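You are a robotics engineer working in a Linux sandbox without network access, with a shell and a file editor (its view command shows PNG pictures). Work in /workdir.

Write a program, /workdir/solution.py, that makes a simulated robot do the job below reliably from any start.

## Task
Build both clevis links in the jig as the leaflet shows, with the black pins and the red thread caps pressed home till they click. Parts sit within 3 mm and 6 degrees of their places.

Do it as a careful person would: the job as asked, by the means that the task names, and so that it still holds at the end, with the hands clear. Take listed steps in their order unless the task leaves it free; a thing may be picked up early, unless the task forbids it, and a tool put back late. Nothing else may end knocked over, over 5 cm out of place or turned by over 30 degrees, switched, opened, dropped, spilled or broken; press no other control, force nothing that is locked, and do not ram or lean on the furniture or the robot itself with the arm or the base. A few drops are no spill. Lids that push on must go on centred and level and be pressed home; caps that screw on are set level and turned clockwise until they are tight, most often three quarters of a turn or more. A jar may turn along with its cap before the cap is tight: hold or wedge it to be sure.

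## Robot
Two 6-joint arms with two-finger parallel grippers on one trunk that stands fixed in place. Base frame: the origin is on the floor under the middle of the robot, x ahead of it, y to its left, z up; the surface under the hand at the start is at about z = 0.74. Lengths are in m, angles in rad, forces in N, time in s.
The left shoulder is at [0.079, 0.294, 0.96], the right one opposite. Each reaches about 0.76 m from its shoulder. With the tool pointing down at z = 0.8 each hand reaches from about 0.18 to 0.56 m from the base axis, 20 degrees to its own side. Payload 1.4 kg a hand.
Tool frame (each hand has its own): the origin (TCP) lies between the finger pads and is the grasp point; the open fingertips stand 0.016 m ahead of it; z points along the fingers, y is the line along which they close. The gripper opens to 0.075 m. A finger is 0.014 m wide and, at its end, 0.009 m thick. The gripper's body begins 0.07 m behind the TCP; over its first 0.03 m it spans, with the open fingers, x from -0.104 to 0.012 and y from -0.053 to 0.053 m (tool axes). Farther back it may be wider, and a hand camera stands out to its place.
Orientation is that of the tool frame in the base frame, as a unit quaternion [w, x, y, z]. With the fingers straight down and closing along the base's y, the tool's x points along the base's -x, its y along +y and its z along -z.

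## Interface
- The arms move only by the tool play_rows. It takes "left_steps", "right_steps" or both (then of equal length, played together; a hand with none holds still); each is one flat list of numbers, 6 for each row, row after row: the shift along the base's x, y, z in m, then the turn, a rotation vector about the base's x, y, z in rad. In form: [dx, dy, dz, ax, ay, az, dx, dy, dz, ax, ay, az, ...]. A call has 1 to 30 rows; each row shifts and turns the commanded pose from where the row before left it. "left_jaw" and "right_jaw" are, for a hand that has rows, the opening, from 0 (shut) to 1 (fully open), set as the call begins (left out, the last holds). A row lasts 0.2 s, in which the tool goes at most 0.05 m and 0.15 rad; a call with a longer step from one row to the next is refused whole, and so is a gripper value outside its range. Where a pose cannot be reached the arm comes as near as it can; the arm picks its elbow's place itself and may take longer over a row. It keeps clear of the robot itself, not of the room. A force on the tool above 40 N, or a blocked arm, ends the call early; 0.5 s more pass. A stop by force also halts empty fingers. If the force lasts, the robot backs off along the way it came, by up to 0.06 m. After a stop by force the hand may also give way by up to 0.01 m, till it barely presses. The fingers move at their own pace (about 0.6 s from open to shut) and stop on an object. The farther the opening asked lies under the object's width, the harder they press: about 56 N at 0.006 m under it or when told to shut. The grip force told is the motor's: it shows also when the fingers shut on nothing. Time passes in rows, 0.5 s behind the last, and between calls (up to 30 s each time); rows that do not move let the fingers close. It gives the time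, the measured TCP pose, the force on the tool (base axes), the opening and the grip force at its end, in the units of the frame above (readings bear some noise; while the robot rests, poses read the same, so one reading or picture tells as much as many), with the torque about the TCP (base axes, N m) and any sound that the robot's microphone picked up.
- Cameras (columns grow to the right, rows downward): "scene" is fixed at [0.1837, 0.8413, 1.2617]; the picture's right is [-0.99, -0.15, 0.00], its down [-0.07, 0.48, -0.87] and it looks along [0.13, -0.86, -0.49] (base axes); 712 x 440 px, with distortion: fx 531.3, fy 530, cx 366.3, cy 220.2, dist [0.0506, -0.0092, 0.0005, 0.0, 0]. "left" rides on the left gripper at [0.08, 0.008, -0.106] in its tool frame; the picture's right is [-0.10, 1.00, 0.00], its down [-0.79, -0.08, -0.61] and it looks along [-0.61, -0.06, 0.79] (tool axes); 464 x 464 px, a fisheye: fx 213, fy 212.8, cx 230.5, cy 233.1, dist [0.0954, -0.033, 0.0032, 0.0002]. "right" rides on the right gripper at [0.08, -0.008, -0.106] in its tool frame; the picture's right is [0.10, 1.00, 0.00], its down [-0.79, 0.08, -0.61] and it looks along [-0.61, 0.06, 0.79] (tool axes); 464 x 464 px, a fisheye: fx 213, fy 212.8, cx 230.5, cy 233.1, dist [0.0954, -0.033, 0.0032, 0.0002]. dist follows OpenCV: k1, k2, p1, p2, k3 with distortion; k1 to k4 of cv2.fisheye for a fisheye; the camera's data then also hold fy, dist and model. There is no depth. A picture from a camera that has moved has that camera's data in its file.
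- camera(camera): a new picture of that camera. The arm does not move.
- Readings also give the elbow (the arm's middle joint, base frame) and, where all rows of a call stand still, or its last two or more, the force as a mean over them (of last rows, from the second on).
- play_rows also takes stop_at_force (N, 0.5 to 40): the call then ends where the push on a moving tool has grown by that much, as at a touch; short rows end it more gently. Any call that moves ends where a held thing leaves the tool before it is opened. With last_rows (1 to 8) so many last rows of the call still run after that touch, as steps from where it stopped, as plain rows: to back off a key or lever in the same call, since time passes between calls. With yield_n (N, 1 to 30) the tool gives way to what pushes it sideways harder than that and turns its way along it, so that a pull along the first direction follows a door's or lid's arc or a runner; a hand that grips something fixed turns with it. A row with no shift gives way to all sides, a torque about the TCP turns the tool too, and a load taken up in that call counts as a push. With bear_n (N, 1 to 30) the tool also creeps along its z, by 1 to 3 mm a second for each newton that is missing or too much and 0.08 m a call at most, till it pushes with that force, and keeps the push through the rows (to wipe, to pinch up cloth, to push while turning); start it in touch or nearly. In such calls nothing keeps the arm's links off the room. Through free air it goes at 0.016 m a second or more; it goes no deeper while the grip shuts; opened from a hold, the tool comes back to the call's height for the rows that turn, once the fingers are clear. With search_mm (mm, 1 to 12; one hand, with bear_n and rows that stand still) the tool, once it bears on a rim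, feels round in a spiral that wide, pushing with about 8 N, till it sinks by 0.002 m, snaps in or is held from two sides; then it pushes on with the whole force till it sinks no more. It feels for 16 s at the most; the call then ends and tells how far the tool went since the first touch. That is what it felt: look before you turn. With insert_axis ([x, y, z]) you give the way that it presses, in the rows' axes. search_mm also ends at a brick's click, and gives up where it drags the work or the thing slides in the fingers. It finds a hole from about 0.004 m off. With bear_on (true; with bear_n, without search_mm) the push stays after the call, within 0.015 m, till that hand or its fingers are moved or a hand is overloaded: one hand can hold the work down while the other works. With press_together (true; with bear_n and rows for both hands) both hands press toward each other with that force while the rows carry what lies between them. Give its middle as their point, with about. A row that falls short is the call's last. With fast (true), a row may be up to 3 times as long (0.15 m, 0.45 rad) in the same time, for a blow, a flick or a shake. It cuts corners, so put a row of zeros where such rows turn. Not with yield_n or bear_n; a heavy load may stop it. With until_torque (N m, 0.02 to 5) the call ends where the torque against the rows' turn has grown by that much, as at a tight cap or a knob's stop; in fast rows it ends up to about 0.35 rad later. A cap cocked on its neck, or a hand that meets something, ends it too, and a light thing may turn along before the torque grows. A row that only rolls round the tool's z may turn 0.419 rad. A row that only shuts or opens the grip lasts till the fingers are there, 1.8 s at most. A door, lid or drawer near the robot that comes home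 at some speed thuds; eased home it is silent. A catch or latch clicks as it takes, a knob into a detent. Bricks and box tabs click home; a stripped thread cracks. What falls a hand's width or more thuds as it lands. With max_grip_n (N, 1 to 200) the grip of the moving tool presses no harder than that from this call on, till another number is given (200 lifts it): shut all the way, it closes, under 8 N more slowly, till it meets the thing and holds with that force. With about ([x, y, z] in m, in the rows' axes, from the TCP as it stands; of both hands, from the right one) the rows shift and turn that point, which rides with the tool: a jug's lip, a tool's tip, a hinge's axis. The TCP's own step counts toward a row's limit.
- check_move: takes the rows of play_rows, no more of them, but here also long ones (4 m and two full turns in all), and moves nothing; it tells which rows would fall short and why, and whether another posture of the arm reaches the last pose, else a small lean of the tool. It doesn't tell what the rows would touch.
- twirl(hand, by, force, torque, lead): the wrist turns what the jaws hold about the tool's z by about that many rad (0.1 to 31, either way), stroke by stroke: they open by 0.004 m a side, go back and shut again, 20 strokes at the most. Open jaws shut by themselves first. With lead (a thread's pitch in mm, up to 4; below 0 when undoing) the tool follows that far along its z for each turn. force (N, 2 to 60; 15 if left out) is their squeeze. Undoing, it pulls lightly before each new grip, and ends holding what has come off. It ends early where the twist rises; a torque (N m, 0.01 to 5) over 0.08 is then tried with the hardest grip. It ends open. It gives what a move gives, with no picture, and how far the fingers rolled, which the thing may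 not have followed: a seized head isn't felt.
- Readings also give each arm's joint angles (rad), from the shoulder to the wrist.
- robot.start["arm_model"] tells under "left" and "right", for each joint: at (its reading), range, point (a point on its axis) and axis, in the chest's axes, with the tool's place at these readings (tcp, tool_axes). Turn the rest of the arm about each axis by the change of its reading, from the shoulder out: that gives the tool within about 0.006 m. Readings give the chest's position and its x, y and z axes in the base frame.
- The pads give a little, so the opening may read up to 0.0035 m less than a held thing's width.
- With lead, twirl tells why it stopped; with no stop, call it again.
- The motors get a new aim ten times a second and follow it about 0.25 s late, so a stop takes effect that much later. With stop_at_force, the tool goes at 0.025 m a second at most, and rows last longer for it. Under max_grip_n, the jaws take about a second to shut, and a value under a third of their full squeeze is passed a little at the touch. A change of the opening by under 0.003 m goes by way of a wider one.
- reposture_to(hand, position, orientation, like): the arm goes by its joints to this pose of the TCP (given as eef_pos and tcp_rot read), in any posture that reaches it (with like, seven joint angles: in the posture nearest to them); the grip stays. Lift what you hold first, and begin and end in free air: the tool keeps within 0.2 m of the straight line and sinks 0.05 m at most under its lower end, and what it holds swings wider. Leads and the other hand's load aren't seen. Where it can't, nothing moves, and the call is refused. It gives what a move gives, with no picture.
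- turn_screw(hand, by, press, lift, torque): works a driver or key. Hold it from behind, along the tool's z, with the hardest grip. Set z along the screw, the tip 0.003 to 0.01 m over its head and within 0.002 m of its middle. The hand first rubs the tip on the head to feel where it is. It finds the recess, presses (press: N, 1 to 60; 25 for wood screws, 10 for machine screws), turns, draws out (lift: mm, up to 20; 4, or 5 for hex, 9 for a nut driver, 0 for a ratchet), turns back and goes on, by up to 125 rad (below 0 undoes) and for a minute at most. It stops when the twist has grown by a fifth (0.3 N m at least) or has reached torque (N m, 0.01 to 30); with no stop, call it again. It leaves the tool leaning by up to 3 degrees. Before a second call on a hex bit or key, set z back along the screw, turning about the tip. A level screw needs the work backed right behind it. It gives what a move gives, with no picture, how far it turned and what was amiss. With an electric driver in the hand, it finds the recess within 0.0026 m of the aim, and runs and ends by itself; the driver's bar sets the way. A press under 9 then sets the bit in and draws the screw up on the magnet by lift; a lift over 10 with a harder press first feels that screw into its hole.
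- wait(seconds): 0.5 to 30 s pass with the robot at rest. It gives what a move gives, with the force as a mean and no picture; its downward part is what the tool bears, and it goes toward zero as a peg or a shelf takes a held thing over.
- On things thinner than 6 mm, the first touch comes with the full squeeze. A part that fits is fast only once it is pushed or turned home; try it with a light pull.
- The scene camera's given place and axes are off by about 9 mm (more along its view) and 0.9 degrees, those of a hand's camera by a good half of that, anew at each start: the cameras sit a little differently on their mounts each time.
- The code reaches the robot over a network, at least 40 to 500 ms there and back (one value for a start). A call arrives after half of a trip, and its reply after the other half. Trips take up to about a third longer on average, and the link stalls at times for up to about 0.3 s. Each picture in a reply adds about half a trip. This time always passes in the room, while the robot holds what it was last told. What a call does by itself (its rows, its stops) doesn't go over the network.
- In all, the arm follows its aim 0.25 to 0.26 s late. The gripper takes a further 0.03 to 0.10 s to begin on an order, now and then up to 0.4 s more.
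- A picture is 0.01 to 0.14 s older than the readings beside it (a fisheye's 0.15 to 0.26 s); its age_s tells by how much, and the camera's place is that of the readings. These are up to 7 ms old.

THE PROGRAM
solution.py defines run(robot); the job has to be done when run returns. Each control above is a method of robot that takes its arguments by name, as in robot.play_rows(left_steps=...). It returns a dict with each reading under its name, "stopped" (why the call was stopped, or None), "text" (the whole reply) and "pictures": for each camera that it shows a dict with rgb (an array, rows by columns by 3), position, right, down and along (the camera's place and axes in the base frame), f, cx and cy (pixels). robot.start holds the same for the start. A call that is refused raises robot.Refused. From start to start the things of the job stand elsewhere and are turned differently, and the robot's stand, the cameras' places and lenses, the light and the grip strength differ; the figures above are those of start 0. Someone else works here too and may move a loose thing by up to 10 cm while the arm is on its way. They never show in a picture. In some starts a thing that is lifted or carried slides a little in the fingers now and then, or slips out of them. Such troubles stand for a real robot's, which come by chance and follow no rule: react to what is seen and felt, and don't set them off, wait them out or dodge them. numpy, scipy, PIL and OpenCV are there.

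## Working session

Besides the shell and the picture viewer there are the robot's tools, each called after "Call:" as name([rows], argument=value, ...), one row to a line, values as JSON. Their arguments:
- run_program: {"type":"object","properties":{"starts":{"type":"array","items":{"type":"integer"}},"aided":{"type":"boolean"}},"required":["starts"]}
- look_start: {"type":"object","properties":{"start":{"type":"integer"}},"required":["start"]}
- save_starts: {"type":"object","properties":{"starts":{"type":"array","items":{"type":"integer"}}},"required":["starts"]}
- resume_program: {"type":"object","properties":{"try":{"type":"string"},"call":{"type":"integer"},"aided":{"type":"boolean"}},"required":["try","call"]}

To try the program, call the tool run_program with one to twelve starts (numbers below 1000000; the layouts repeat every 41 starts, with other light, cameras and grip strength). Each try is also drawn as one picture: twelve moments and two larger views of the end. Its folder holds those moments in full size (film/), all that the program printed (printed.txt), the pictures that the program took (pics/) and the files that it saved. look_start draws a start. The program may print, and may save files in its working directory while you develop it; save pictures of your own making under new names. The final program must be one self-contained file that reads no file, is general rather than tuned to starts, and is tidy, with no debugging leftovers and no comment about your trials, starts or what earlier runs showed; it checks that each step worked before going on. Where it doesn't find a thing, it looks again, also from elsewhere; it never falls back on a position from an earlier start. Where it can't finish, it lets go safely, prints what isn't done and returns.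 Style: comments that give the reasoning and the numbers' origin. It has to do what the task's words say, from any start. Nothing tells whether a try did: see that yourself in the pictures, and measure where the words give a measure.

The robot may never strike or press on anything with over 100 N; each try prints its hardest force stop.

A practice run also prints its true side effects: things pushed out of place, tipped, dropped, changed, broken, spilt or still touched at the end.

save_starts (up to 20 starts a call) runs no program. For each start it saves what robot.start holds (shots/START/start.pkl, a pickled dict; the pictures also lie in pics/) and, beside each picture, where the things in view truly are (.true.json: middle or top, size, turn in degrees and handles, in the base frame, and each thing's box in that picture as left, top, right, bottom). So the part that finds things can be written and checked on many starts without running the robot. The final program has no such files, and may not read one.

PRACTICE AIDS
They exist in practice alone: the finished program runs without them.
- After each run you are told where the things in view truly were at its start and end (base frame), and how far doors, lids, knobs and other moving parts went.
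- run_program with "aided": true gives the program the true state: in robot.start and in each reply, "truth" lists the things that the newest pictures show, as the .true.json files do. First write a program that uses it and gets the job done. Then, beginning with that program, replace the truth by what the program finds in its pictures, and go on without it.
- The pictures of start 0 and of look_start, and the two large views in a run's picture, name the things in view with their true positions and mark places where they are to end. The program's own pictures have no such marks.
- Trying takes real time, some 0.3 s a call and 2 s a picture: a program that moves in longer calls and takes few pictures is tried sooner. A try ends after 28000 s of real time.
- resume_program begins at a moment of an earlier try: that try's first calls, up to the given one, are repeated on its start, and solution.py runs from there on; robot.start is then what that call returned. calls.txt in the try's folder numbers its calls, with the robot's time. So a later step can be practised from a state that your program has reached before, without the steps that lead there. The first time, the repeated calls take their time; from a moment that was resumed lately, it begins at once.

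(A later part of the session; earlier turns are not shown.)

```bash
cd /workdir; cat src/60_plan.py
```

```text
# ---------------------------------------------------------------- choosing grips

def skin(shape):
    """Points all over a shape, about 2 mm apart or closer."""
    points = []
    for corners in shape.corners:
        for a, b, c in corners[ConvexHull(corners).simplices]:
            a, b, c = sorted((a, b, c), key=lambda p: np.linalg.norm(p - (a + b + c) / 3))
            n = int(np.linalg.norm(c - a) / 0.002) + 2
            for u in np.linspace(0, 1, n):
                points.extend(np.linspace(a + u * (c - a), b + u * (c - b), int(np.linalg.norm(b - a) * (1 - u) / 0.002) + 2))
    points = np.array(points)
    return points[np.unique(np.rint(points / 0.001), axis=0, return_index=True)[1]]


class Grips:
    """Tool poses G in a part's frame, with the part's width between the pads and how little they are liked.
    Each may also be had after any of the turns, which leave the part looking the same."""

    def __init__(self, entries, turns):
        self.G, self.width, self.cost = (np.array(column) for column in zip(*entries))
        self.turns = turns


def grip(point, yaw, roll, tilt, pad, width, cost):
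    """The part's point lies at pad = (x, z) in the tool frame; sizes in mm, angles in degrees."""
    R = rot(2, yaw * DEG) @ rot(0, roll * DEG) @ tool_axes(0, tilt * DEG)
    return pose((point - R @ (pad[0], 0, pad[1])) * MM, R), width * MM, cost


def near_tip(tilt, depth, deepest=np.inf):
    """A spot on the pad that lies `depth` above its lowest corner when it is tilted so.
    Tilted far back, the finger's heel is lower still; that stays within `deepest` under the spot."""
    down = np.array([np.sin(tilt * DEG), np.cos(tilt * DEG)])
    corner = np.array([np.clip(tilt / 30, -1, 1) * 6, 16])
    level = max(np.max([(7, 16), (-7, 16)] @ down) - depth, (-33.5, 4.5) @ down - max(depth, deepest))
    return corner + down * (level - corner @ down)


def list_grips(kind):
    tilts = (-45, -35, -25, -15, 0, 10, 20, 30, 38, 45, 50)
    if kind in NESTS:
        eye = NESTS[kind][1]
        for tilt, roll in product(tilts, (0, -7, 7, -13, 13)):
            # Leaning sideways, the pads hold a flat bar by its edges only.
            for x in (0, -eye / 2, eye / 2):
                yield grip((x, 0, 0), 0, roll, tilt, near_tip(tilt, 3.4 - abs(roll) / 6, 0), 17.5, 0.3 * (x != 0) + abs(roll) / 8)
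            for yaw, end, shift in product((-35, -25, 25, 35), (1, -1), (0, 3)):
                yield grip((end * eye, 0, 0), yaw, roll, tilt, near_tip(tilt, 3.4 - abs(roll) / 5, 0) + (shift, 0), 25.2,
                           1.5 + abs(roll) / 8 + shift / 10)
    elif kind == "fork":
        for tilt, yaw in product(tilts, (0, 180)):
            yield grip((21, 0, 2), yaw, 0, tilt, near_tip(tilt, 7, 9), 24.5, 0)
            yield grip((3, 0, 2), yaw, 0, tilt, near_tip(tilt, 7, 9), 24.5, 1.5)
            yield grip((22.65, 0, 0), yaw + 90, 0, tilt, near_tip(tilt, 7, 10.5), 69.8, 1)
            yield grip((21, 0, 0), yaw, 90, tilt, near_tip(tilt, 5, 10.5), 23.8, 0)
            for roll, x in product(range(-80, 91, 10), (45, 49, 54)):
                depth = 3.3 if 25 < abs(roll) < 45 else 5       # rolled, the lower finger nears the table
                yield grip((x, 0, 0), yaw, roll, tilt, near_tip(tilt, depth, 10.5), 11.5, 0.8 + (x - 45) / 40)
    else:
        for tilt in (0, 10, 20, 30, 38, 44, 50, 55, 60, 68, 78, 90, 105, 120, 135, 150, 165, 180):
            for tilt in {tilt, -tilt if 0 < tilt < 180 else tilt}:
                if kind == "bush":
                    # The nearer the fingertips it is held, the deeper it can be led into the bar.
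                    yield grip((0, 0, 4.8), 0, 0, tilt, near_tip(tilt, 4.2, 9) if -45 < tilt <= 20 else (0, 11.8), 20, 0)
                    if -45 < tilt < 0:
                        yield grip((0, 0, 4.8), 0, 0, tilt, near_tip(tilt, 2.7), 20, 1.5)
                    yield grip((0, 0, -3), 0, 0, tilt, near_tip(np.clip(wrap((tilt + 180) * DEG) / DEG, -45, 45), 3), 14.8, 1)
                elif kind == "pin":
                    yield grip((0, 0, 16.5 if abs(tilt) <= 60 else 14.5), 0, 0, tilt, (0, 11.5), 17.4, 0)
                    for z in (-3, -13):
                        yield grip((0, 0, z), 0, 0, tilt, (0, 12.5), 9.8, 2)
                else:
                    for z, pad in product((0, 4, 7), (11.8, 13, 14.3, 15.6)):
                        yield grip((0, 0, z), 0, 0, tilt, (0, pad), 16.5, abs(z - 3) / 30 + (pad - 11.8) / 3)
        if kind == "cap":
            for roll, tilt in product((90, -90), (0, 20, 40)):
                yield grip((0, 0, 0), 0, roll, tilt, near_tip(tilt, 4.5), 21.7, 0.5)


def usable_grips(kind):
    """Those grips in which the pads meet the part only where they are meant to."""
    points, kept = skin(SHAPES[kind]), []
    for G, width, cost in list_grips(kind):
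        x, y, z = act(inv(G), points).T / MM
        between = (z < 16.5) & (x < 7.3) & (x > np.where(z > 5, -7.5, -34))
        leaning = abs(G[2, 1]) * 9 if kind in NESTS else 0
        if between.any() and np.abs(y[between]).max() < width / MM / 2 + 0.4 + leaning / 2:
            kept.append((G, width, cost))
    angles = np.arange(0, 360, 10 if kind in ("bush", "pin", "cap") else 180) * DEG
    return Grips(kept, pose(R=rot(0 if kind == "fork" else 2, angles)))


def rough_grips(part):
    """Pinches from any side, the jaws wide enough to come down round the part. It turns as they shut."""
    entries = []
    for point, yaw, tilt, width in product(part.core(), range(-130, 131, 10), (-35, -28, -15, 0, 25, 45), (22, 37, 52, 66)):
        height, off_middle = (point[2] - part.floor()) / MM, np.linalg.norm(point - part.middle()) / MM
        G, width, cost = grip(point / MM, yaw, 0, tilt, near_tip(tilt, min(0.65 * height, 7), 0.8 * height),
                              width, width / 40 + off_middle / 30)
        entries.append((inv(part.T) @ G, width, cost))
    return Grips(entries, np.eye(4)[None])


GRIPS = {kind: usable_grips(kind) for kind in SHAPES}
HOVER = pose((0, 0, -0.035))        # from here the camera sees a part whole, ahead of the fingertips


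def spare(kind, T):
    """How much wider than a part at T the jaws open; a pin that stands must not even be brushed."""
    return 0.016 if kind == "pin" and is_upright(kind, T) else 0.008


def lifted(T):
    """Where the hand first takes a part that it has gripped at T: up, and near the slab also away from it."""
    return pose(np.multiply.outer(np.clip((0.23 - T[..., 0, 3]) / 2, 0, 0.015), (1, 0, 0))) @ raised(T, 0.021)


def pose_costs(calibration, room, hand, T, opening):
    """What speaks against each of these tool poses: infinite where it cannot be had."""
    q, slack = calibration.joints(hand, T)
    slack = np.minimum(slack, 2.75 - q[:, 2])       # folded more, the hand meets its own arm
    cost = np.where(slack > 0.03, 3 * np.maximum(0.3 - slack, 0), np.inf)
    ok = np.isfinite(cost)
    T, q, opening = T[ok], q[ok], (opening + np.zeros(len(T)))[ok]
    tips, body = fingers(T, opening), act(T, BODY)
    to_robot = gap_to_robot(hand, T, q, opening) / MM
    tight, near, wide, by_pins = (room.gap(*pair) / MM for pair in (
        (room.tight, tips), (room.near, tips), (room.wide, body), (room.by_pins, tips)))
    to_walls = np.minimum(room.gap(room.walls, body), room.gap(room.walls, tips)) / MM
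    # With the camera behind the slab's edge, the hand would have to work blind.
    eye, pad = np.moveaxis(act(T, (EYE, PAD)), -2, 0)
    sight = eye + (pad - eye) * np.clip((eye[:, 2:] - SLAB_EDGE[1]) / (eye - pad)[:, 2:], 0, 1)
    cost[ok] += 2.5 * np.clip((SLAB_EDGE[0] - sight[:, 0]) / 0.012 + 1, 0, 1)
    # The arm is soft, so where there is no other way it may be let graze something.
    grazing = np.min([(to_robot - 2) / 5, (tight - 0.3) / 1.5, (wide - 2) / 3], 0)
    cost[ok] += np.select([grazing > 0, grazing > -1], [0, 8], np.inf) + (
        np.clip(1.5 - to_robot / 8, 0, 1.5) + np.clip(-near / 4, 0, 0.8) + 0.5 * np.clip(1 - wide / 12, 0, 1)
        + np.clip(-by_pins / 8, 0, 1.2) + np.clip(-to_walls / 3, 0, 30))
    return cost


def grip_costs(calibration, room, hand, kind, way, grips, picking):
    """For each grip: the least cost of holding a part along these poses, to be picked up or let go at the
    last one, and the turn of the part that gives it."""
    held = grips.turns @ grips.G[:, None]
    T = way[-1] @ held
    lean, roll = np.arccos(np.clip(-T[..., 2, 2], -1, 1)) / DEG, np.arcsin(np.abs(T[..., 2, 1]).clip(0, 1)) / DEG
    base = np.where(lean < 63, 0.02 * np.maximum(lean - 8, 0) + 0.02 * roll, np.inf)
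    worst, shut = np.zeros(base.shape), grips.width[:, None] + np.zeros_like(base)
    wide = shut + spare(kind, way[-1])
    if picking:
        on_the_way = [(T @ HOVER, wide), (lifted(T), shut + 0.003)]
    else:
        on_the_way = [(W @ held, shut) for W in way[:-1]] + [(raised(T, 0.02), wide)]
    for P, opening in [(T, wide), (T, shut + 0.003)] + on_the_way:
        ok = np.isfinite(base + worst)
        if ok.any():
            worst[ok] = np.maximum(worst[ok], pose_costs(calibration, room, hand, P[ok], opening[ok]))
    return (base + worst).min(1), grips.turns[(base + worst).argmin(1)]


def levelled(kind, T):
    """A round part's frame, spun so that its y is level: the listed grips then include level ones."""
    if kind not in ("bush", "pin", "cap"):
        return T
    y = unit(np.cross(UP, T[:3, 2])) if not is_upright(kind, T) else unit(np.cross(T[:3, 2], (1, 0, 0)))
    return pose(T[:3, 3], np.c_[np.cross(y, T[:3, 2]), y, T[:3, 2]])


# Heights over the plate (mm) of the seated parts' origins, and where a cap's middle lies on its fork.
BAR_HEIGHT, FORK_HEIGHT = SADDLE + 4.5, 11.9
BUSH_HEIGHT, PIN_HEIGHT, CAP_ALONG = SADDLE + 9 - 4.1, 2 * FORK_HEIGHT - 8.2, 48.5
# From the first look down to where it is let go: shifts (mm) of a part from its seat, in its own frame.
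APPROACH = {"blue": [(0, 0, 16), (0, 0, 1)], "green": [(0, 0, 16), (0, 0, 1)], "bush": [(-22, 0, 17), (0, 0, 6)],
            "fork": [(43, 0, 9), (43, 0, 0)], "pin": [(16, 0, 37), (0, 0, 2)], "cap": [(-3, 0, 27), (0, 0, 0)]}


def seat_pose(kind, nest, end):
    """Where a part belongs, in the jig's frame; end is +1 or -1 for the two ends of a nest."""
    x, hole, _ = NESTS[nest]
    outward = rot(2, (end or 1) * np.pi / 2)
    if kind == "cap":
        return pose(np.multiply((x, end * (hole + CAP_ALONG), FORK_HEIGHT), MM), outward @ rot(1, np.pi / 2))
    height = {"bush": BUSH_HEIGHT, "fork": FORK_HEIGHT, "pin": PIN_HEIGHT}.get(kind, BAR_HEIGHT)
    return pose(np.multiply((x, end * hole, height), MM), outward)


class Place:
    """Somewhere to bring a part: its poses on the way in. seat is (kind, nest, end), or None for a put-down."""

    def __init__(self, way, seat=None, cost=0.0):
        self.way, self.seat, self.cost = way, seat, cost


def seat_place(world, seat):
    T = world.calibration.jig() @ seat_pose(*seat)
    return Place([T @ pose(np.multiply(shift, MM)) for shift in APPROACH[seat[0]]], seat)


def obstacles(world, seats, margin=0.018):
    """The loose parts in the way to these seats, or in that of the fingers that push a fork or a cap home."""
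    way = []
    for kind, nest, end in seats:
        T = world.calibration.jig() @ seat_pose(kind, nest, end)
        outward = world.calibration.jig()[:3, 1] * end
        way += [Part(kind, pose(outward * far * MM) @ T).core() for far in range(0, {"fork": 70, "cap": 60}.get(kind, 1), 10)]
    return [part for part in world.loose if part.failures < 5 and part.covers(np.vstack(way), margin)]


def stopovers(world, room, kind, rests=None):
    """Free spots where a part could be put down, in each way it can rest, to be gripped afresh."""
    on_table = cv2.resize(np.uint8(world.table > 0.15), None, fx=5, fy=5, interpolation=cv2.INTER_NEAREST)
    corner = np.rint((np.array([axis[0] for axis in TABLE_AXES]) - MAP_CORNER) / MM)
    on_table = cv2.warpAffine(on_table, np.array([[1, 0, corner[1]], [0, 1, corner[0]]]), MAP_SIZE[::-1])
    free = on_table & (room.tight < TABLE + MM) & (room.walls == 0)
    elbow_room = cv2.distanceTransform(np.uint8(free), cv2.DIST_L2, 3) * MM
    spots, places = grid(np.arange(0.24, 0.6, 0.01), np.arange(-0.36, 0.37, 0.01), TABLE).reshape(-1, 3), []
    for rest, dislike in rests or PUT_DOWN[kind]:
        for yaw in [0] if rests or is_upright(kind, rest) else np.arange(0, 180 if kind in NESTS else 360, 30) * DEG:
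            core = Part(kind, pose(R=rot(2, yaw)) @ rest).core()
            space = elbow_room[tuple(np.moveaxis(cells(spots[:, None] + core), -1, 0))].min(1)
            for wish in ((0.42, 0), (0.38, 0.22), (0.38, -0.22), (0.5, 0.05)):
                merit = np.minimum(space, 0.045) * 5 - np.linalg.norm(spots[:, :2] - wish, axis=1) - 9 * (space < 0.028)
                T = pose(spots[merit.argmax()], rot(2, yaw)) @ rest
                if merit.max() > -1 and not any(np.abs(T - place.way[-1]).max() < 0.03 for place in places):
                    places.append(Place([raised(T, 0.015), T], cost=dislike))
    if kind == "cap" and world.rack is not None and not rests:
        for T in world.rack @ np.array(CRADLES):
            if room.tight[tuple(cells(T[:3, 3]))] < T[2, 3]:
                places.append(Place([raised(T, 0.015), levelled(kind, T)], cost=2.5))
    return places


# How a part may be put down, and the cost of that: round things may roll off, a standing pin may topple.
PUT_DOWN = {"blue": [(resting(4.5), 2)], "green": [(resting(4.5), 2)], "fork": [(resting(11.9), 2)],
            "bush": [(resting(5.5), 2), (resting(9.6, 85), 5)], "pin": [(resting(21.5), 4), (resting(7.6, 82), 4)],
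            "cap": [(resting(11), 4), (resting(11, 180), 4), (resting(8.2, 90), 5)]}


CHANCE = np.random.default_rng(0)


class Planner:
    """Finds the hand and grip that bring a part to its seat, if need be by way of one or two put-downs."""

    def __init__(self, world, kind):
        self.world, self.kind, self.grips, self.room = world, kind, GRIPS[kind], world.room()

    def costs(self, way, picking, room=None, grips=None):
        """Costs and turns, each by hand and grip."""
        both = [grip_costs(self.world.calibration, room or self.room, hand, self.kind, way, grips or self.grips, picking)
                for hand in HANDS]
        return np.array([cost for cost, _ in both]), np.array([turn for _, turn in both])

    def onward(self, places, goal_costs, room):
        """For each stopover, the cost of getting from there to the goal."""
        take = np.array([self.costs(place.way[-1:], True, room)[0] for place in places]) + self.grips.cost
        put = np.array([self.costs(place.way, False, room)[0] for place in places])
        direct = (take + goal_costs).min((1, 2)) + [place.cost for place in places]
        twice = (take + (put + direct[:, None, None]).min(0)).min((1, 2)) + [place.cost for place in places]
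        return np.minimum(direct, twice), put

    def hindrances(self, part, seat):
        """The loose parts whose going would give the hand much more room at this part or at its seat."""
        way = seat_place(self.world, seat).way

        def cost(*gone):
            room = self.world.room(part, *gone)
            return self.costs([part.T], True, room)[0].min() + self.costs(way, False, room)[0].min()

        now, spots = cost(), np.vstack([part.core(), way[0][:3, 3]])
        return [other for other in self.world.loose
                if other is not part and other.covers(spots, 0.16) and cost(other) < now - 4]

    def shift(self, part, goal):
        """A move that takes a part which lies badly to a free spot, level and in a rough grip; None if there is none."""
        grips, room = rough_grips(part), self.world.room(part)
        shutting = [room.gap(room.tight, fingers(part.T @ grips.G, share * grips.width)) for share in (0.1, 0.4, 0.7)]
        take = self.costs([part.T], True, self.room, grips)[0] + grips.cost + np.where(np.min(shutting, 0) > 0, 0, np.inf)
        take += min(part.failures, 3) * CHANCE.random(take.shape) / 2
        rest, moves = pose((0, 0, part.T[2, 3] - part.floor()), part.T[:3, :3]), []
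        for place in stopovers(self.world, self.room, self.kind, [(rest, 0)]):
            total = take + self.costs(place.way, False, room, grips)[0] + np.linalg.norm(place.way[-1] - part.T)
            h, j = np.unravel_index(total.argmin(), total.shape)
            moves.append(Move(part, HANDS[h], grips.G[j], grips.width[j], place, np.eye(4), goal, total[h, j], rough=True))
        return min((move for move in moves if move.cost < 8), key=lambda move: move.cost, default=None)

    def choose(self, parts, seats, active, aside=False):
        """The next move, or None if there is none. With aside, it only takes a part to a free spot."""
        if not parts:
            return None
        for part in parts:
            part.T = levelled(self.kind, part.T)
        goals = [seat_place(self.world, seat) for seat in seats]
        rooms = [self.world.room(part) for part in parts]
        takes = [self.costs([part.T], True, room) for part, room in zip(parts, rooms)]
        extra = self.grips.cost + np.array([[0.3 * (hand != active)] for hand in HANDS])
        # After failures chance has a say, so that the same grip is not tried over and over.
        takes = [(cost + extra + min(part.failures, 3) * CHANCE.random(cost.shape), turn)
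                 for part, (cost, turn) in zip(parts, takes)]
        # From a hand that leans far, a bush and a pin are better gripped afresh: the one has only its thin flange
        # to be held by, and the other is seen from so low that its place over the hole hardly shows.
        tilt = np.arctan2(-self.grips.G[:, 2, 0], -self.grips.G[:, 2, 2]) / DEG
        steep = {"bush": np.abs(tilt), "pin": np.maximum(tilt, -tilt - 25)}.get(self.kind, 0)
        # A fork that is held by its two ends spins in the grip, and cannot be led in between its rails.
        puts = [self.costs(goal.way, False)[0] + np.clip((steep - 25) / 2, 0, 7) + 7 * (self.grips.width > 0.05)
                for goal in goals]
        table = np.array([[(take + put).min() for put in puts] for take, _ in takes])
        barred = np.array([[not aside and any(other is not part for other in obstacles(self.world, [seat]))
                            for seat in seats] for part in parts])
        # By the near nest the hand has least room, and its back hangs over the far one; so the near one comes first.
        # Parts that are hard to get at come last, when the others are out of the way.
        far = np.array([seat[1] == "blue" for seat in seats])
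        hard = [min(take.min(), 30) / 4 + 2 * part.failures for part, (take, _) in zip(parts, takes)]
        worth = np.minimum(table, 9) + 50 * barred + 3 * far + np.outer(hard, 1 - 0.3 * far)
        for i, k in sorted(zip(*linear_sum_assignment(worth)), key=lambda pair: worth[pair]):
            if barred[i, k]:
                break
            (take, turn), total, place = takes[i], takes[i][0] + (np.inf if aside else puts[k]), goals[k]
            awkward = take.min() > 6 - 1.5 * parts[i].failures and not parts[i].way_out.any()
            move = awkward and not is_upright(self.kind, parts[i].T) and self.shift(parts[i], goals[k])
            if move:
                return move
            if total.min() > 4.5 and np.isfinite(take.min()):
                places = stopovers(self.world, self.room if aside else rooms[i], self.kind)
                for stop, rest, put in zip(places, *self.onward(places, puts[k], rooms[i])):
                    rest = min(rest, 20) if aside else rest
                    if (take + put + rest).min() < total.min():
                        total, place = take + put + rest, stop
            h, j = np.unravel_index(total.argmin(), total.shape)
            if np.isfinite(total[h, j]):
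                G = turn[h, j] @ self.grips.G[j]
                last = self.costs(place.way, False, rooms[i], Grips([(G, self.grips.width[j], 0)], self.grips.turns))[1][h, 0]
                return Move(parts[i], HANDS[h], G, self.grips.width[j], place, last, goals[k], total[h, j])


class Move:
    """G is the tool's pose in the part's frame; place is where it goes now, goal its seat."""

    def __init__(self, part, hand, G, width, place, turn, goal, cost, rough=False):
        self.part, self.hand, self.G, self.width, self.rough = part, hand, G, width, rough
        self.place, self.turn, self.goal, self.cost = place, turn, goal, cost
```

```bash
cd /workdir; cat src/65_look.py src/70_skills.py
```

```text
# ---------------------------------------------------------------- looking for things with either hand

SEARCH_POINTS = np.array([(x, y, TABLE) for y in (-0.38, -0.22, -0.07, 0.07, 0.22, 0.38) for x in (0.15, 0.3, 0.46, 0.62)])
# Axes of the tool for looking, and where in them the camera has a free view past the fingers.
LOOKING = np.array([tool_axes(yaw * DEG, tilt * DEG) for yaw in range(-105, 106, 15) for tilt in range(-20, 51, 10)])
SIGHTS = np.array([far * unit((-np.tan(ahead * DEG), aside, 1))
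                   for far in (0.175, 0.2, 0.23) for ahead in (-7, 6, 18, 28) for aside in (-0.5, 0, 0.5)])


class Station:
    """Both arms, and what they have seen and heard."""

    def __init__(self, robot):
        self.calibration, self.sounds, self.world = Calibration(), [], None
        self.handled = set()                # the kinds of which one has been in a hand
        self.patience = 160                 # so many more pictures may be spent on searching
        self.arms = {hand: Arm(robot, hand, self.calibration, self.sounds) for hand in HANDS}
        # The hand that starts farther from the middle is the first to make room.
        self.active = max(HANDS, key=lambda hand: abs(self.arms[hand].read[1, 3]))

    def room(self):
        if self.world:
            return self.world.room()
        # Until the table has been seen, the hands keep high over it and away from its far end and sides.
        walls = np.zeros(MAP_SIZE, np.float32)
        walls[470:] = walls[:, :200] = walls[:, -200:] = 2
        return Room([(Shape().piece(box((100, 700), (-600, 600), (740, 800))), np.eye(4))], walls)

    def park(self):
        self.arms[self.active].travel(own_side(self.active, *PARKING), self.room())

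    def use(self, hand):
        """The hands cannot come within 0.2 m of each other, so one waits aside while the other works."""
        if self.active != hand:
            self.park()
        self.active = hand
        return self.arms[hand]

    def best_of(self, T, dislike, opening, room, hands=HANDS):
        """The hand and the index of the best of these ways (rows of tool poses); None if none can be had."""
        if not len(T):
            return None
        costs = {hand: dislike + 0.8 * (hand != self.active) + pose_costs(
            self.calibration, room, hand, T.reshape(-1, 4, 4), opening).reshape(len(T), -1).max(1) for hand in hands}
        hand = min(hands, key=lambda hand: costs[hand].min())
        return (hand, costs[hand].argmin()) if np.isfinite(costs[hand].min()) else None

    def survey(self, shift):
        views = []
        for hand in sorted(HANDS, key=lambda hand: hand == self.active):
            arm, own = self.use(hand), []
            for *place, opening in SURVEY:
                arm.travel(pose(shift) @ own_side(hand, *place), self.room(), opening)
                own.append(arm.look())
            if arm.table_colour is None:
                arm.table_colour = table_colour(own)
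                for view in own:
                    view.balance(arm.table_colour)
            views += own
        return views

    def look_round(self):
        """Find the jig, calibrate the arms on it and note the loose parts."""
        views = []
        for shift in ((0, 0, 0), (0.02, 0, 0.04)):
            views += self.survey(shift)
            self.calibration.forget()
            if calibrate(self.calibration, views):
                self.world = World(self.calibration, views)
                self.world.notice(views)
                say("found", [part.kind for part in self.world.loose])  #dbg
                return
        raise Trouble("the jig was not found")

    def lookouts(self, point, axes, opening, room):
        """Tool poses with these axes from which the camera sees a point: the poses, their lines of sight,
        and how little they are liked."""
        R, own = np.repeat(axes, len(SIGHTS), 0), np.tile(SIGHTS, (len(axes), 1))
        sights = (R @ own[..., None])[..., 0]
        T = pose(point - sights - R @ EYE, R)
        tips = fingers(T, opening)[:, :16]
        clear = ((room.gap(room.wide, tips) > 0.015) & (tips[..., 2].min(1) > TABLE + 0.05)
                 & ~SLAB.hides(point, point - sights, 0.014))
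        behind = room.gap(room.near, point - sights[:, None] * np.linspace(0.1, 0.5, 12)[:, None]) < 0
        flat = np.maximum(np.arccos(-unit(sights)[:, 2]) / DEG - 35, 0)
        dislike = 3 * behind + 0.04 * flat + 10 * np.linalg.norm(own, axis=1) + 4 * np.abs(own[:, 1])
        return T[clear], unit(sights[clear]), dislike[clear]

    def view_of(self, point, yaw):
        """A picture of a spot from 0.2 m off, about along yaw; None if no hand gets there."""
        room = self.room()
        T, sights, dislike = self.lookouts(point, LOOKING, 0.02, room)
        # The spot is wanted in the open middle of the picture, 25 degrees from straight down.
        wish = rot(2, yaw) @ (0.42, 0, -0.91)
        dislike += 3 * np.linalg.norm(sights - wish, axis=1) + 2 * np.linalg.norm(T[:, :3, :3] @ (-0.35, 0, 0.94) - sights, axis=1)
        best = self.best_of(T, dislike, 0.02, room)
        if best:
            arm = self.use(best[0])
            arm.travel(T[best[1]], room, 0.02)
            return arm.look()

    def search(self, kind, spots):
        """Look at these (point, yaw) in turn, until one more part of this kind is known."""
        count = len(self.world.parts(kind))
        for point, yaw in spots[:self.patience]:
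            self.patience -= 1
            view = self.view_of(np.r_[point[:2], TABLE], yaw)
            if view:
                self.world.notice([view], around(point, 0.15), kind if kind in self.handled else None)
                say("search", kind, np.array(point), view.hand, [part.kind for part in self.world.loose])  #dbg
            if len(self.world.parts(kind)) > count:
                return True
            count = len(self.world.parts(kind))
        return False

    def find_again(self, part, point, start=None):
        """Forget where a part was thought to lie, and look for it round a point, or on its way there from start."""
        world = self.world
        world.loose = [other for other in world.loose if other is not part]
        known = world.parts(part.kind)
        under_slab = [(np.array([0.15, point[1], TABLE]), 0)] * int(point[0] < 0.28)
        way = [] if start is None else np.linspace(point, start, int(np.linalg.norm(start - point) / 0.17) + 2)[1:]
        if not self.search(part.kind, [(point, 0)] + [(spot, 0) for spot in way] + under_slab + [(point, 1), (point, -1)]):
            world.hints[part.kind].append((9, point))
        for other in world.parts(part.kind):
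            if other not in known:
                other.failures = part.failures + 1

    def search_table(self, kind, yaw):
        """Look for a missing part: first at the likely spots, then all over the table."""
        hints = [point for _, point in sorted(self.world.hints[kind], key=lambda hint: -hint[0])[:4]]
        self.world.hints[kind] = []
        if kind == "cap" and self.world.rack is not None:
            hints.append(self.world.rack[:3, 3])
        # The grid is gone through from the side of the best hint, so that the hands change over only once.
        side = 1 if hints and hints[0][1] > 0 else -1
        return self.search(kind, [(point, yaw) for point in hints + list(SEARCH_POINTS[::-side])])


# ---------------------------------------------------------------- picking a part up and putting it down

class Load:
    """A part in a hand; H is its pose in the tool frame."""

    def __init__(self, part, H, tool):
        self.shape, self.H, self.prior, self.match = part.shape, H, H, 0.0
        # The pads centre it and square it. How high it lay is known least well.
        level = tool[:3, :3].T @ np.c_[unit(np.cross(tool[:3, 1], UP)), tool[:3, 1], UP]
        self.cov = (spread((0.8, 0.3, 0.8), 0, H[:3, :3].T @ level)
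                    + self.scatter(0, (1, 1.2, 1.5 if part.kind in NESTS else 1)))

    def scatter(self, shift, turn):
        """A covariance from deviations along the tool's axes."""
        G = inv(self.H)
        return spread(shift, turn, G[:3, :3], act(G, PAD))

    def refit(self, view, screens=()):
        """Measure how the part lies in the fingers; False if it should show but does not. Its distance from
        the camera hardly shows, so the fit starts from how it was gripped, unless it has clearly slid since."""
        if SLAB.hides(view.T[:3, 3], act(view.tool, [PAD]), 8 * MM)[0]:
            return True
        found = fit(view, self.shape, view.tool @ self.prior, self.cov, screens, 500)
        say("held", fmt(step_between(self.H, inv(view.tool) @ found.T)), "m%.2f s%.2f l%d" % (found.match, found.support, found.length))  #dbg
        if found.match < max(self.match - 0.15, 0.6):
            slid = fit(view, self.shape, view.tool @ self.H, self.scatter((3, 0.5, 3), (3, 7, 3)), screens, 3000)
            say("SLID?", fmt(step_between(self.H, inv(view.tool) @ slid.T)), "m%.2f>%.2f s%.2f>%.2f" % (found.match, slid.match, found.support, slid.support))  #dbg
            if slid.match + slid.support > found.match + found.support + 0.25:
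                found, self.prior = slid, inv(view.tool) @ slid.T
        if found.match > 0.45:
            self.H, self.match = inv(view.tool) @ found.T, found.match
        keep(view, self.shape, view.tool @ self.H, "held", screens)  #dbg
        return found.match > 0.45 or not found.length

    def shift(self, by):
        """Take the part to lie farther by this vector (tool axes) than the pictures had it."""
        self.H, self.prior = pose(by) @ self.H, pose(by) @ self.prior

    def points(self):
        return act(self.H, np.vstack(self.shape.corners)[::3])


class Carrier:
    """One arm moving one part."""

    def __init__(self, station, move):
        self.station, self.world, self.move = station, station.world, move
        self.part, self.kind = move.part, move.part.kind
        self.arm = station.use(move.hand)
        self.load = self.picked_at = self.turn = None

    def opening(self, T):
        return self.move.width + spare(self.kind, T)

    def first_look(self, hover, opening):
        """A picture of the part along another line than from the pose hover, if it can be with the wrist as there."""
        station, middle, room = self.station, self.part.middle(), self.world.room(self.part)
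        T, sights, dislike = station.lookouts(middle, np.vstack([hover[None, :3, :3], LOOKING]), opening, room)
        parallax = np.arccos(np.clip(sights @ unit(middle - act(hover, EYE)), -1, 1)) / DEG
        turn = np.linalg.norm(T[:, :3, :3] - hover[:3, :3], axis=(1, 2))
        best = station.best_of(T, dislike + np.maximum(40 - parallax, 0) / 10 + turn, opening, room, [self.arm.hand])
        say("lookout", best and ypr(T[best[1]]), best and "parallax %.0f steep %.0f" % (parallax[best[1]], np.arccos(-sights[best[1], 2]) / DEG))  #dbg
        self.arm.travel(T[best[1]] if best else self.arm.aloft(raised(hover, 0.05), 0), self.world.room(), opening)
        return self.arm.look()

    def approach(self):
        """Go up to the part; returns its pose as the hand sees it, or None if the plan no longer holds."""
        arm, world, move, part = self.arm, self.world, self.move, self.part
        opening, planned, fallen = self.opening(part.T), part.T, len(world.fallen_on([part]))
        first = self.first_look(part.T @ move.G @ HOVER, opening)
        world.notice([first], around(part.middle(), 0.09 if self.kind in NESTS else 0.06))
        keep(first, part.shape, part.T, "hover")  #dbg
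        say("first", fmt(step_between(planned, part.T)), part.seen_in is first)  #dbg
        if part not in world.loose or part.seen_in is not first or part.T[:3, 2] @ planned[:3, 2] < 0:
            return None
        if len(world.fallen_on([part])) > fallen:
            return None
        T, room = part.T @ move.G, world.room(part)
        if not np.isfinite(pose_costs(world.calibration, room, arm.hand, raised(T, 3 * MM)[None], opening)[0]):
            return None
        arm.travel(raised(T @ HOVER, 0.02), world.room())
        arm.line(T @ HOVER, step=0.01)
        # Away from the jig the hand's height over the table is known to only some 1.6 mm, so the part's distance is
        # also taken from where the two lines of sight cross. The move between the pictures is good to 1.2 mm.
        seen, cov = part.T, on_table(self.kind, part.T, 3, 2, lift=1.6)
        around_it = [(shape, at, 0) for shape, at in world.things(part)[1:]]
        for view in (first, arm.look()):
            found = fit(view, part.shape, seen, cov, around_it, 800)
            keep(view, part.shape, found.T, "hover")  #dbg
            say("hover", fmt(step_between(part.T, found.T)), "m%.2f s%.2f l%d" % (found.match, found.support, found.length))  #dbg
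            if found.match > 0.5:
                seen, cov = found.T, found.cov + spread(1.2, 0.3)
            elif view is not first and found.length > 40 and not SLAB.hides(view.T[:3, 3], part.middle()[None], 0.02)[0]:
                return None         # it has been moved meanwhile
        return seen

    def pick(self, seen):
        arm, move, part = self.arm, self.move, self.part
        T, room = seen @ move.G, self.world.room(part)
        clearance = room.gap(room.tight, fingers(part.T @ move.G, self.opening(seen)))
        arm.line(T @ pose((0, 0, -0.028)), raised(T @ pose((0, 0, -0.015)), 5 * MM), step=0.011)
        # The pads give about a millimetre. A cap that reads wider has been caught together with the rack's ribs.
        widest = move.width + (0 if self.kind == "cap" else 2 * MM)
        for higher in (0, 2.5 * MM):
            if higher:
                arm.grip(self.opening(seen))
            if not arm.settle(raised(T, higher), (1.5, 1.5, 1), clearance):
                raise Trouble(f"the fingers do not get down to the {self.kind}")
            # Shutting, the pads move the part only along their own y and square it to themselves.
            missed = untwist(inv(arm.pose()) @ T) * (1, 0, 1, 0, 1, 0)
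            arm.grip(0)
            say("width", arm.width / MM, move.width / MM, fmt(missed))  #dbg
            if arm.width < widest:
                break
        if not (5 * MM if move.rough else move.width - 4 * MM) < arm.width < widest:
            raise Trouble(f"the fingers did not get the {self.kind}")
        self.load, self.picked_at = Load(part, twist(missed) @ inv(move.G), T), arm.pose()
        self.world.loose.remove(part)
        self.station.handled.add(self.kind)
        free = pose(part.way_out) @ arm.pose()
        arm.line(free, lifted(free), step=0.005 if part.way_out.any() else 0.012)
        if not move.rough and not self.load.refit(arm.look()):
            raise Trouble(f"the {self.kind} does not lie in the fingers as it should")

    def holding(self):
        return self.load is not None and self.arm.width > 5 * MM

    def tool_for(self, T, shift=(0, 0, 0)):
        """The tool's pose that puts the part at T, shifted by so many mm in that frame."""
        return T @ pose(np.multiply(shift, MM)) @ self.turn @ inv(self.load.H)

    def cost_of(self, place, room):
        """The cost of bringing the part there as it is held now, and the best turn of it."""
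        grips = Grips([(inv(self.load.H), self.move.width, 0)], GRIPS[self.kind].turns[:1 if self.move.rough else None])
        cost, turn = grip_costs(self.world.calibration, room, self.arm.hand, self.kind, place.way, grips, False)
        return cost[0], turn[0] if np.isfinite(cost[0]) else self.move.turn

    def carry(self, place):
        """Take the part to the start of its way in."""
        room = self.world.room()
        self.turn = self.cost_of(place, room)[1]
        self.arm.travel(self.tool_for(place.way[0]), room, load=self.load.points())

    def let_go(self):
        self.part.T, self.load = self.arm.pose() @ self.load.H, None
        self.arm.grip(self.opening(self.part.T))
        self.arm.rise(0.02)

    def set_down(self, tool, T):
        """Lower the part until it rests at T, and leave it there; tool is the tool's pose for that."""
        self.arm.line(raised(tool, 4 * MM), step=0.008, learn=0.5)
        self.arm.line(raised(tool, -3.5 * MM), step=0.003, learn=0)
        self.arm.relax()
        self.let_go()
        self.part.T, self.part.way_out = T, np.zeros(3)
        self.world.loose.append(self.part)

    def put_down(self, place):
        self.carry(place)
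        if not self.move.rough:
            self.load.refit(self.arm.look())
        self.set_down(self.tool_for(place.way[-1]), place.way[-1] @ self.turn)

    def put_back(self):
        """Lay the part where it came from, or on a free spot if it came out of its seat."""
        room = self.world.room()
        if self.part.way_out.any():
            self.put_down(min(stopovers(self.world, room, self.kind), key=lambda place: self.cost_of(place, room)[0]))
        else:
            self.arm.travel(lifted(self.picked_at), room, load=self.load.points())
            self.set_down(self.picked_at, self.part.T)

    def withdraw(self):
        """Open the empty fingers and draw them up."""
        arm, self.load = self.arm, None
        arm.grip(max(arm.width + 0.004, self.opening(self.part.T)))
        arm.rise(0.025)
```

```bash
cd /workdir; cat src/75_fit.py
```

```text
# ---------------------------------------------------------------- fitting a part to its seat
# A fork goes in along its -x, all other parts along their -z. Sizes are in mm.

# How far a part is from its seat when its leading end meets the peg, the rails, the hole or the stud.
MOUTH = {"blue": 9.3, "green": 9.3, "bush": 9.4, "fork": 46.0, "pin": 29.7, "cap": 20.0}
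# Where its other end lies, on which the shut fingers can push, and the forces (N) to try in turn.
# About 5 N make a pin or a cap click; 10 N sideways would bend the wrist too far.
PUSHING = {"blue": (4.5, (6,)), "green": (4.5, (6,)), "bush": (5.5, (6,)), "fork": (57.5, (2,)),
           "pin": (21.2, (6, 12, 20)), "cap": (10.9, (5, 8))}
CLICKING = ("pin", "cap")
# Where a round part can be stood on something firm and flat beside its mouth, from its seat, and how high
# over the plate that is: the bar where the saddle carries it, the fork's back, and the plate itself.
FOOTHOLDS = {"bush": ((-22, 0, 9.4), SADDLE + 9), "pin": ((16, 0, 29.7), 2 * FORK_HEIGHT), "cap": ((3.7, 0, 27), 0)}
# Aims for getting in, along the line of sight and across it; the arm's own aim scatters by some 0.7 mm.
AIMS = ((0, 0), (0, 0), (-1, 0), (1, 0), (0, 0), (0, 0.9), (0, -0.9), (-2, 0), (2, 0), (0, 0))
ENTERED = {"pin": 10, "cap": 5}     # so far past the mouth it is surely in; a pin has to have reached the bush
FINGER_END = 6.0        # the thickness of a finger where it pushes sideways


class Blocked(Trouble):
    """A part that is held as it should be finds no way into its seat."""


def bases_of(seat):
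    """The seats of the parts that this one goes into or onto, the one that it meets first coming last."""
    kind, nest, end = seat
    bar, fork = (nest, nest, 0), ("fork", nest, end)
    return {"bush": [bar], "pin": [bar, fork], "cap": [fork]}.get(kind, [])


class Fitter(Carrier):
    """One arm bringing one part to its seat; target is that seat's pose as the last picture had it."""

    def __init__(self, station, move):
        super().__init__(station, move)
        self.seat, self.out = move.goal.seat, np.eye(3)[0 if self.kind == "fork" else 2]
        self.jig = self.target = None
        self.left_at = MOUTH[self.kind]         # how far from its seat it may be once it is let go
        self.felt = 0.0                         # how far from it the last push ended

    # ---- looking

    def sight(self, view, learn=False):
        """Measure the part and its seat in the same picture, so that the arm's errors cancel."""
        world = self.world
        if self.load and not self.holding():
            raise Trouble(f"the {self.kind} has slipped out")

        def screens(jig, without=None):
            own = view.tool @ self.load.H if self.load else self.part.T
            return ([(part.shape, jig @ part.T, 1.5 * MM) for seat, part in world.seated.items() if seat != without]
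                    + [(self.part.shape, own, 1.5 * MM)] * (without != self.seat))

        found = sight_jig(world.calibration, view, screens(world.calibration.jig()), learn)
        say("jig m%.2f l%d" % (found.match, found.length), fmt(step_between(world.calibration.jig(), found.T)), np.sqrt(np.diag(found.cov)[:3]) / MM)  #dbg
        self.jig = world.calibration.jig() if view.jig is None else view.jig
        keep(view, JIG, self.jig, "jig", screens(self.jig))  #dbg
        if self.load:
            self.load.refit(view, screens(self.jig, self.seat))
        self.target = self.jig @ seat_pose(*self.seat)
        for base in bases_of(self.seat):
            # On its pegs a bar can turn by 3 degrees. A fork slides between its rails until it is pinned.
            part, slides = world.seated[base], self.kind == "pin" and self.load is not None
            play = spread((0.3, 0.3, 0.2), (0.2, 0.2, 1.6)) if base[0] in NESTS else spread(
                (2 if slides else 0.4, 0.9, 0.2), (0.2, 0.2, 2))
            found = fit(view, part.shape, self.jig @ seat_pose(*base), play, screens(self.jig, base), 1000)
            say("base m%.2f l%d" % (found.match, found.length), fmt(untwist(inv(self.jig @ seat_pose(*base)) @ found.T)), base[0])  #dbg
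            keep(view, part.shape, found.T, "base", screens(self.jig, base))  #dbg
            if found.match > 0.5 and found.length > 80:
                part.T = inv(self.jig) @ found.T
            self.target = self.seat_on(base)

    def seat_on(self, base):
        """The seat's pose as it lies on that seated part."""
        return self.jig @ self.world.seated[base].T @ inv(seat_pose(*base)) @ seat_pose(*self.seat)

    def offset(self):
        """Where the held part is, in mm from its seat."""
        return (inv(self.target) @ self.arm.pose() @ self.load.H)[:3, 3] / MM

    def out_by(self, T):
        return (inv(self.target) @ T)[:3, 3] @ self.out / MM

    def inspect(self, view):
        """How far out of its seat the part that was let go lies; None if it does not lie on its way in."""
        self.sight(view)
        free = spread((3, 1, 0.4), (1, 0.5, 1.5)) if self.kind == "fork" else spread((0.5, 0.5, 2.5), 1.5)
        others = [(part.shape, raised(self.jig @ part.T, -2 * MM), 0) for part in self.world.seated.values()]
        fits = [fit(view, self.part.shape, self.target @ pose(self.out * far * MM), free, others, 600)
                for far in np.arange(0, self.left_at + 3, 8)]
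        # Seen from straight above, a part's height hardly shows; then what the fingers felt decides.
        found = max(fits, key=lambda found: found.match + found.support - 0.025 * abs(self.out_by(found.T) - self.felt))
        say("SEATED m%.2f s%.2f l%d" % (found.match, found.support, found.length), fmt(untwist(inv(self.target) @ found.T)), np.array([f.match + f.support for f in fits]))  #dbg
        keep(view, self.part.shape, found.T, "seated", others)  #dbg
        if found.match + found.support > 1.22:      # the bar's eye alone gives a fork's outline up to 1.2
            self.part.T = found.T
            return self.out_by(found.T)

    def clicked(self):
        """The catch snaps as it takes, and pops if it is pulled out again."""
        return self.kind in CLICKING and self.station.sounds[-1:] in (["snap"], ["click"])

    # ---- with the part in the fingers

    def line_up(self, shift, tolerance):
        """Bring the part to its seat, shifted so, till a picture shows it there within the tolerances."""
        for _ in range(4):
            self.arm.line(self.tool_for(self.target, shift), step=0.006, learn=0.5, shake=True)
            self.sight(self.arm.look())
            say("line_up", self.offset() - shift, fmt(step_between(self.tool_for(self.target, shift), self.arm.pose()))[3:])  #dbg
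            if np.linalg.norm((self.offset() - shift) / tolerance) < 1:
                break

    def advance(self, shift):
        """Move slowly where the part may touch: the soft arm pushes with under 1 N for each mm held back."""
        self.arm.line(self.tool_for(self.target, shift), step=0.0025, learn=0)
        say("advance", np.array(shift), self.offset(), self.station.sounds)  #dbg
        return self.offset()

    def press(self, tool, point, forces):
        """Press toward the seat with growing force, until a click."""
        for force in forces:
            if not self.clicked():
                self.arm.press(tool, -self.target[:3, :3] @ self.out * force, point)
                say("press", force, fmt(step_between(tool, self.arm.pose())), self.station.sounds)  #dbg
        self.arm.relax()

    def go_in(self, aim):
        """From just before the mouth, feel whether the part goes in at aim; returns how far it got."""
        mouth = MOUTH[self.kind]
        at = self.advance(aim - (6 if self.kind == "pin" else 8) * UP)
        if self.kind == "pin" and at[2] < mouth - 2.5:
            # Once it is in the fork's upper ear, the pin draws the fork into line with the bush.
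            self.target = self.seat_on(bases_of(self.seat)[0])
            self.advance(aim - 6 * UP)
        if self.kind in CLICKING and at[2] < mouth - 2.5:
            at = self.advance(aim - 16 * UP)
        return at

    def line_of_sight(self):
        """From the camera to the held part, in the tool's axes."""
        return unit(self.load.H[:3, 3] - self.world.calibration.mount(self.arm.hand)[:3, 3])

    def grip_higher(self, by):
        """Grip the part afresh where it stands."""
        arm = self.arm
        arm.relax()
        stands = arm.pose() @ self.load.H
        arm.grip(self.opening(stands))
        arm.settle(raised(arm.pose(), by), (1.5, 1.5, 1))
        arm.grip(0)
        self.load = Load(self.part, inv(arm.pose()) @ stands, arm.pose())
        self.load.shift((0, -self.load.H[1, 3], 0))
        say("REGRIP", self.load.H[:3, 3] / MM, arm.width / MM)  #dbg

    def gauge(self, regrip=True):
        """A picture tells the held part's place well but for its distance from the camera. Stood on
        something, it has a known height, and that gives the distance, unless a fingertip touches first."""
        shift, level = FOOTHOLDS[self.kind]
        rest = self.tool_for(self.target, shift)
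        self.arm.line(raised(rest, 4 * MM), step=0.006, learn=0)
        self.arm.line(raised(rest, -4.5 * MM), step=0.003, learn=0)
        self.sight(self.arm.look())
        tool, ray = inv(self.jig) @ self.arm.pose(), self.line_of_sight()
        gap = act(tool @ self.load.H, np.vstack(self.part.shape.corners))[:, 2].min() - level * MM
        tips, dip = fingers(tool, self.arm.width)[:, 2].min() - level * MM, -tool[2, :3] @ ray
        if tips > MM and abs(gap) < 8 * MM:
            # The gap is measured to 0.45 mm, the distance was known to 2 mm: (0.45 / 2) ** 2 = 0.05.
            self.load.shift(ray * gap * dip / (dip ** 2 + 0.05))
        say("GAUGE gap %.1f tips %.1f dip %.2f" % (gap / MM, tips / MM, dip), fmt(step_between(rest, self.arm.pose()))[:3])  #dbg
        if self.kind == "bush" and regrip and tips < 4.3 * MM:
            # The fingertips would meet the bar before it is clear that the bush has gone in.
            self.grip_higher(6 * MM - tips)
            self.gauge(regrip=False)
            return
        self.arm.line(raised(self.arm.pose(), 4.5 * MM), step=0.004, learn=0)

    def enter(self):
        """Get the part's leading end onto the pegs or the stud, or into the hole; the chamfers catch it
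        from about a millimetre off."""
        mouth = MOUTH[self.kind]
        for count, (along, across) in enumerate(AIMS):
            if count in (0, 4) and self.kind in FOOTHOLDS:
                self.gauge()
            ray = unit(self.target[:3, :3].T @ self.arm.pose()[:3, :3] @ self.line_of_sight() * (1, 1, 0))
            aim = along * ray + across * np.cross(ray, UP) + mouth * UP
            self.line_up(aim + 3.5 * UP, (0.8, 0.8, 2.5))
            at = self.go_in(aim)
            if at[2] < mouth - ENTERED.get(self.kind, 3):
                return
            say("BLOCKED", at, ray)  #dbg
            self.advance(at * (1, 1, 0) + (mouth + 4) * UP)
        raise Blocked(f"the {self.kind} does not go in")

    def drop_in(self):
        """A bar or a bush: the fingertips meet the work first, and it falls the last bit."""
        self.enter()
        self.press(self.tool_for(self.target), self.load.H[:3, 3], (2,))

    def snap_in(self):
        self.enter()
        for _ in range(3):
            if self.offset()[2] > 5 and not self.clicked():
                self.advance((0, 0, max(2, self.offset()[2] - 12)))
        # If it does not click now it is cocked in the fingers, and more force would not help.
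        self.press(self.tool_for(self.target), self.load.H[:3, 3], (5, 7))

    def lay_in(self):
        """A fork is set on the plate with just its round nose between the rails, which then guide it. Held, it
        would jam on the bar as the wrist bends, so it is let go before that and pushed the rest of the way."""
        self.line_up((43, 0, 3.5), (2, 1.3, 2))
        if (np.abs(self.advance((43, 0, 0))[1:]) > (2.6, 3.8)).any():
            raise Blocked("the fork does not get down between its rails")
        if self.move.width < 0.05:      # else a finger is in front of its nose
            self.advance((28, 0, 0))
        self.left_at = self.felt = self.offset()[0]
        self.advance((self.left_at, 0, -2))
        self.arm.relax()

    def fit_in(self):
        self.carry(self.move.place)
        self.sight(self.arm.look(), learn=True)
        self.station.sounds.clear()
        {"fork": self.lay_in, "pin": self.snap_in, "cap": self.snap_in}.get(self.kind, self.drop_in)()
        self.let_go()

    def is_in(self):
        """Whether the held part is so far in that drawing it out might take the others along."""
        offset = self.offset()
        return offset @ self.out < MOUTH[self.kind] - 5 and np.linalg.norm(np.cross(offset, self.out)) < 5

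    def back_out(self):
        """Draw the held part back from the mouth."""
        far = MOUTH[self.kind] + 6 - self.offset() @ self.out
        self.arm.line(pose(self.target[:3, :3] @ self.out * max(far, 0) * MM) @ self.arm.pose(), step=0.005, learn=0)

    # ---- with the part let go

    def pushing_grips(self):
        """Poses of the tool in the seat's frame, its shut fingers on the seated part's end, with their point
        of touch and lean. Parts that lie level are pushed with the outside of a finger, the others with the tips."""
        end, outward = self.out * PUSHING[self.kind][0] * MM, self.target[:3, :3] @ self.out
        level = abs(outward[2]) < 0.5
        yaws = heading(outward) + np.array([90, -90]) * DEG if level else np.arange(-120, 121, 15) * DEG
        for yaw, tilt in product(yaws, (-30, -25, -18, -10, 0, 10, 20)):
            R = tool_axes(yaw, tilt * DEG)
            x, z = near_tip(tilt, 7 * level)
            touch = np.array([x, -np.sign(R[:, 1] @ outward) * FINGER_END * level, z]) * MM
            yield inv(self.target) @ pose(act(self.target, end) - R @ touch, R), touch, abs(tilt)

    def push(self):
        """Push the part home with shut fingers; a fork only if it is seen to lie straight before its seat."""
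        G, touch, lean = (np.array(column) for column in zip(*self.pushing_grips()))
        opening = {"bush": 0.011, "fork": 0, "cap": 0}.get(self.kind, 0.005)
        back, near = (pose(self.out * far * MM) for far in (self.left_at + 6, 6))
        ways = np.stack([self.target @ back @ G, self.target @ near @ G], 1)
        # Where loose parts leave no room at all, they have to be brushed aside.
        best = (self.station.best_of(ways, lean / 20, opening, self.world.room())
                or self.station.best_of(ways, lean / 20, opening, Room(self.world.fixed(), self.world.walls)))
        if not best:
            raise Trouble(f"no hand gets behind the {self.kind}")
        self.arm, G, touch = self.station.use(best[0]), G[best[1]], touch[best[1]]
        say("PUSH", best[0], ypr(self.target @ G), self.left_at)  #dbg
        room = Room(self.world.things() + [(self.part.shape, self.part.T)], self.world.walls)
        self.arm.travel(raised(self.target @ back @ G, 0.018 * (opening == 0)), room, opening)
        if self.kind != "fork":
            self.sight(self.arm.look())
        elif self.inspect(self.arm.look()) is None:
            return
        self.arm.line(self.target @ back @ G, step=0.006, learn=0.5, shake=True)
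        self.arm.settle(self.target @ back @ G, (2, 2, 1.5))
        self.arm.line(self.target @ G, step=0.004, learn=0)
        self.press(self.target @ G, touch, PUSHING[self.kind][1])
        self.felt = self.out_by(self.arm.pose() @ inv(G))
        say("felt", self.felt)  #dbg
        clear = self.target @ pose(self.out * 0.008) @ inv(self.target) @ self.arm.pose()
        self.arm.line(clear, raised(clear, 0.02), step=0.008, learn=0)

    def is_home(self):
        """Pins and caps are home when they have clicked; the others when a picture shows them there."""
        if self.kind in CLICKING:
            return self.clicked()
        far = self.inspect(self.arm.look())
        return far is not None and far < 1.8

    def review(self):
        """How far out of its seat the part lies, seen afresh from wherever it shows; None if it is not there."""
        for yaw in (0, 1, -1):
            view = self.station.view_of((self.world.calibration.jig() @ seat_pose(*self.seat))[:3, 3], yaw)
            if view:
                self.arm, far = self.station.arms[view.hand], self.inspect(view)
                if far is not None:
                    return far

    def finish(self):
        """See the part home. If that fails, it counts as loose again."""
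        world, part = self.world, self.part
        home = self.kind != "fork" and self.is_home()
        for _ in range(2):
            if not home:
                self.push()
                home = self.is_home()
        far = None if home else self.review()
        # A bush's height shows only to some 3 mm, but it is either down or up on the bar's rim.
        if home or far is not None and self.kind not in CLICKING and far < (MOUTH["bush"] / 2 if self.kind == "bush" else 2.2):
            say("HOME", self.seat)  #dbg
            part.T = seat_pose(*self.seat)
            world.seated[self.seat] = part
        elif far is None:
            self.station.find_again(part, self.target[:3, 3], self.picked_at[:3, 3])
        else:
            say("STUCK", self.seat, far)  #dbg
            part.way_out = self.target[:3, :3] @ self.out * max(MOUTH[self.kind] + 2 - far, 1) * MM
            part.failures += 1
            world.loose.append(part)
```

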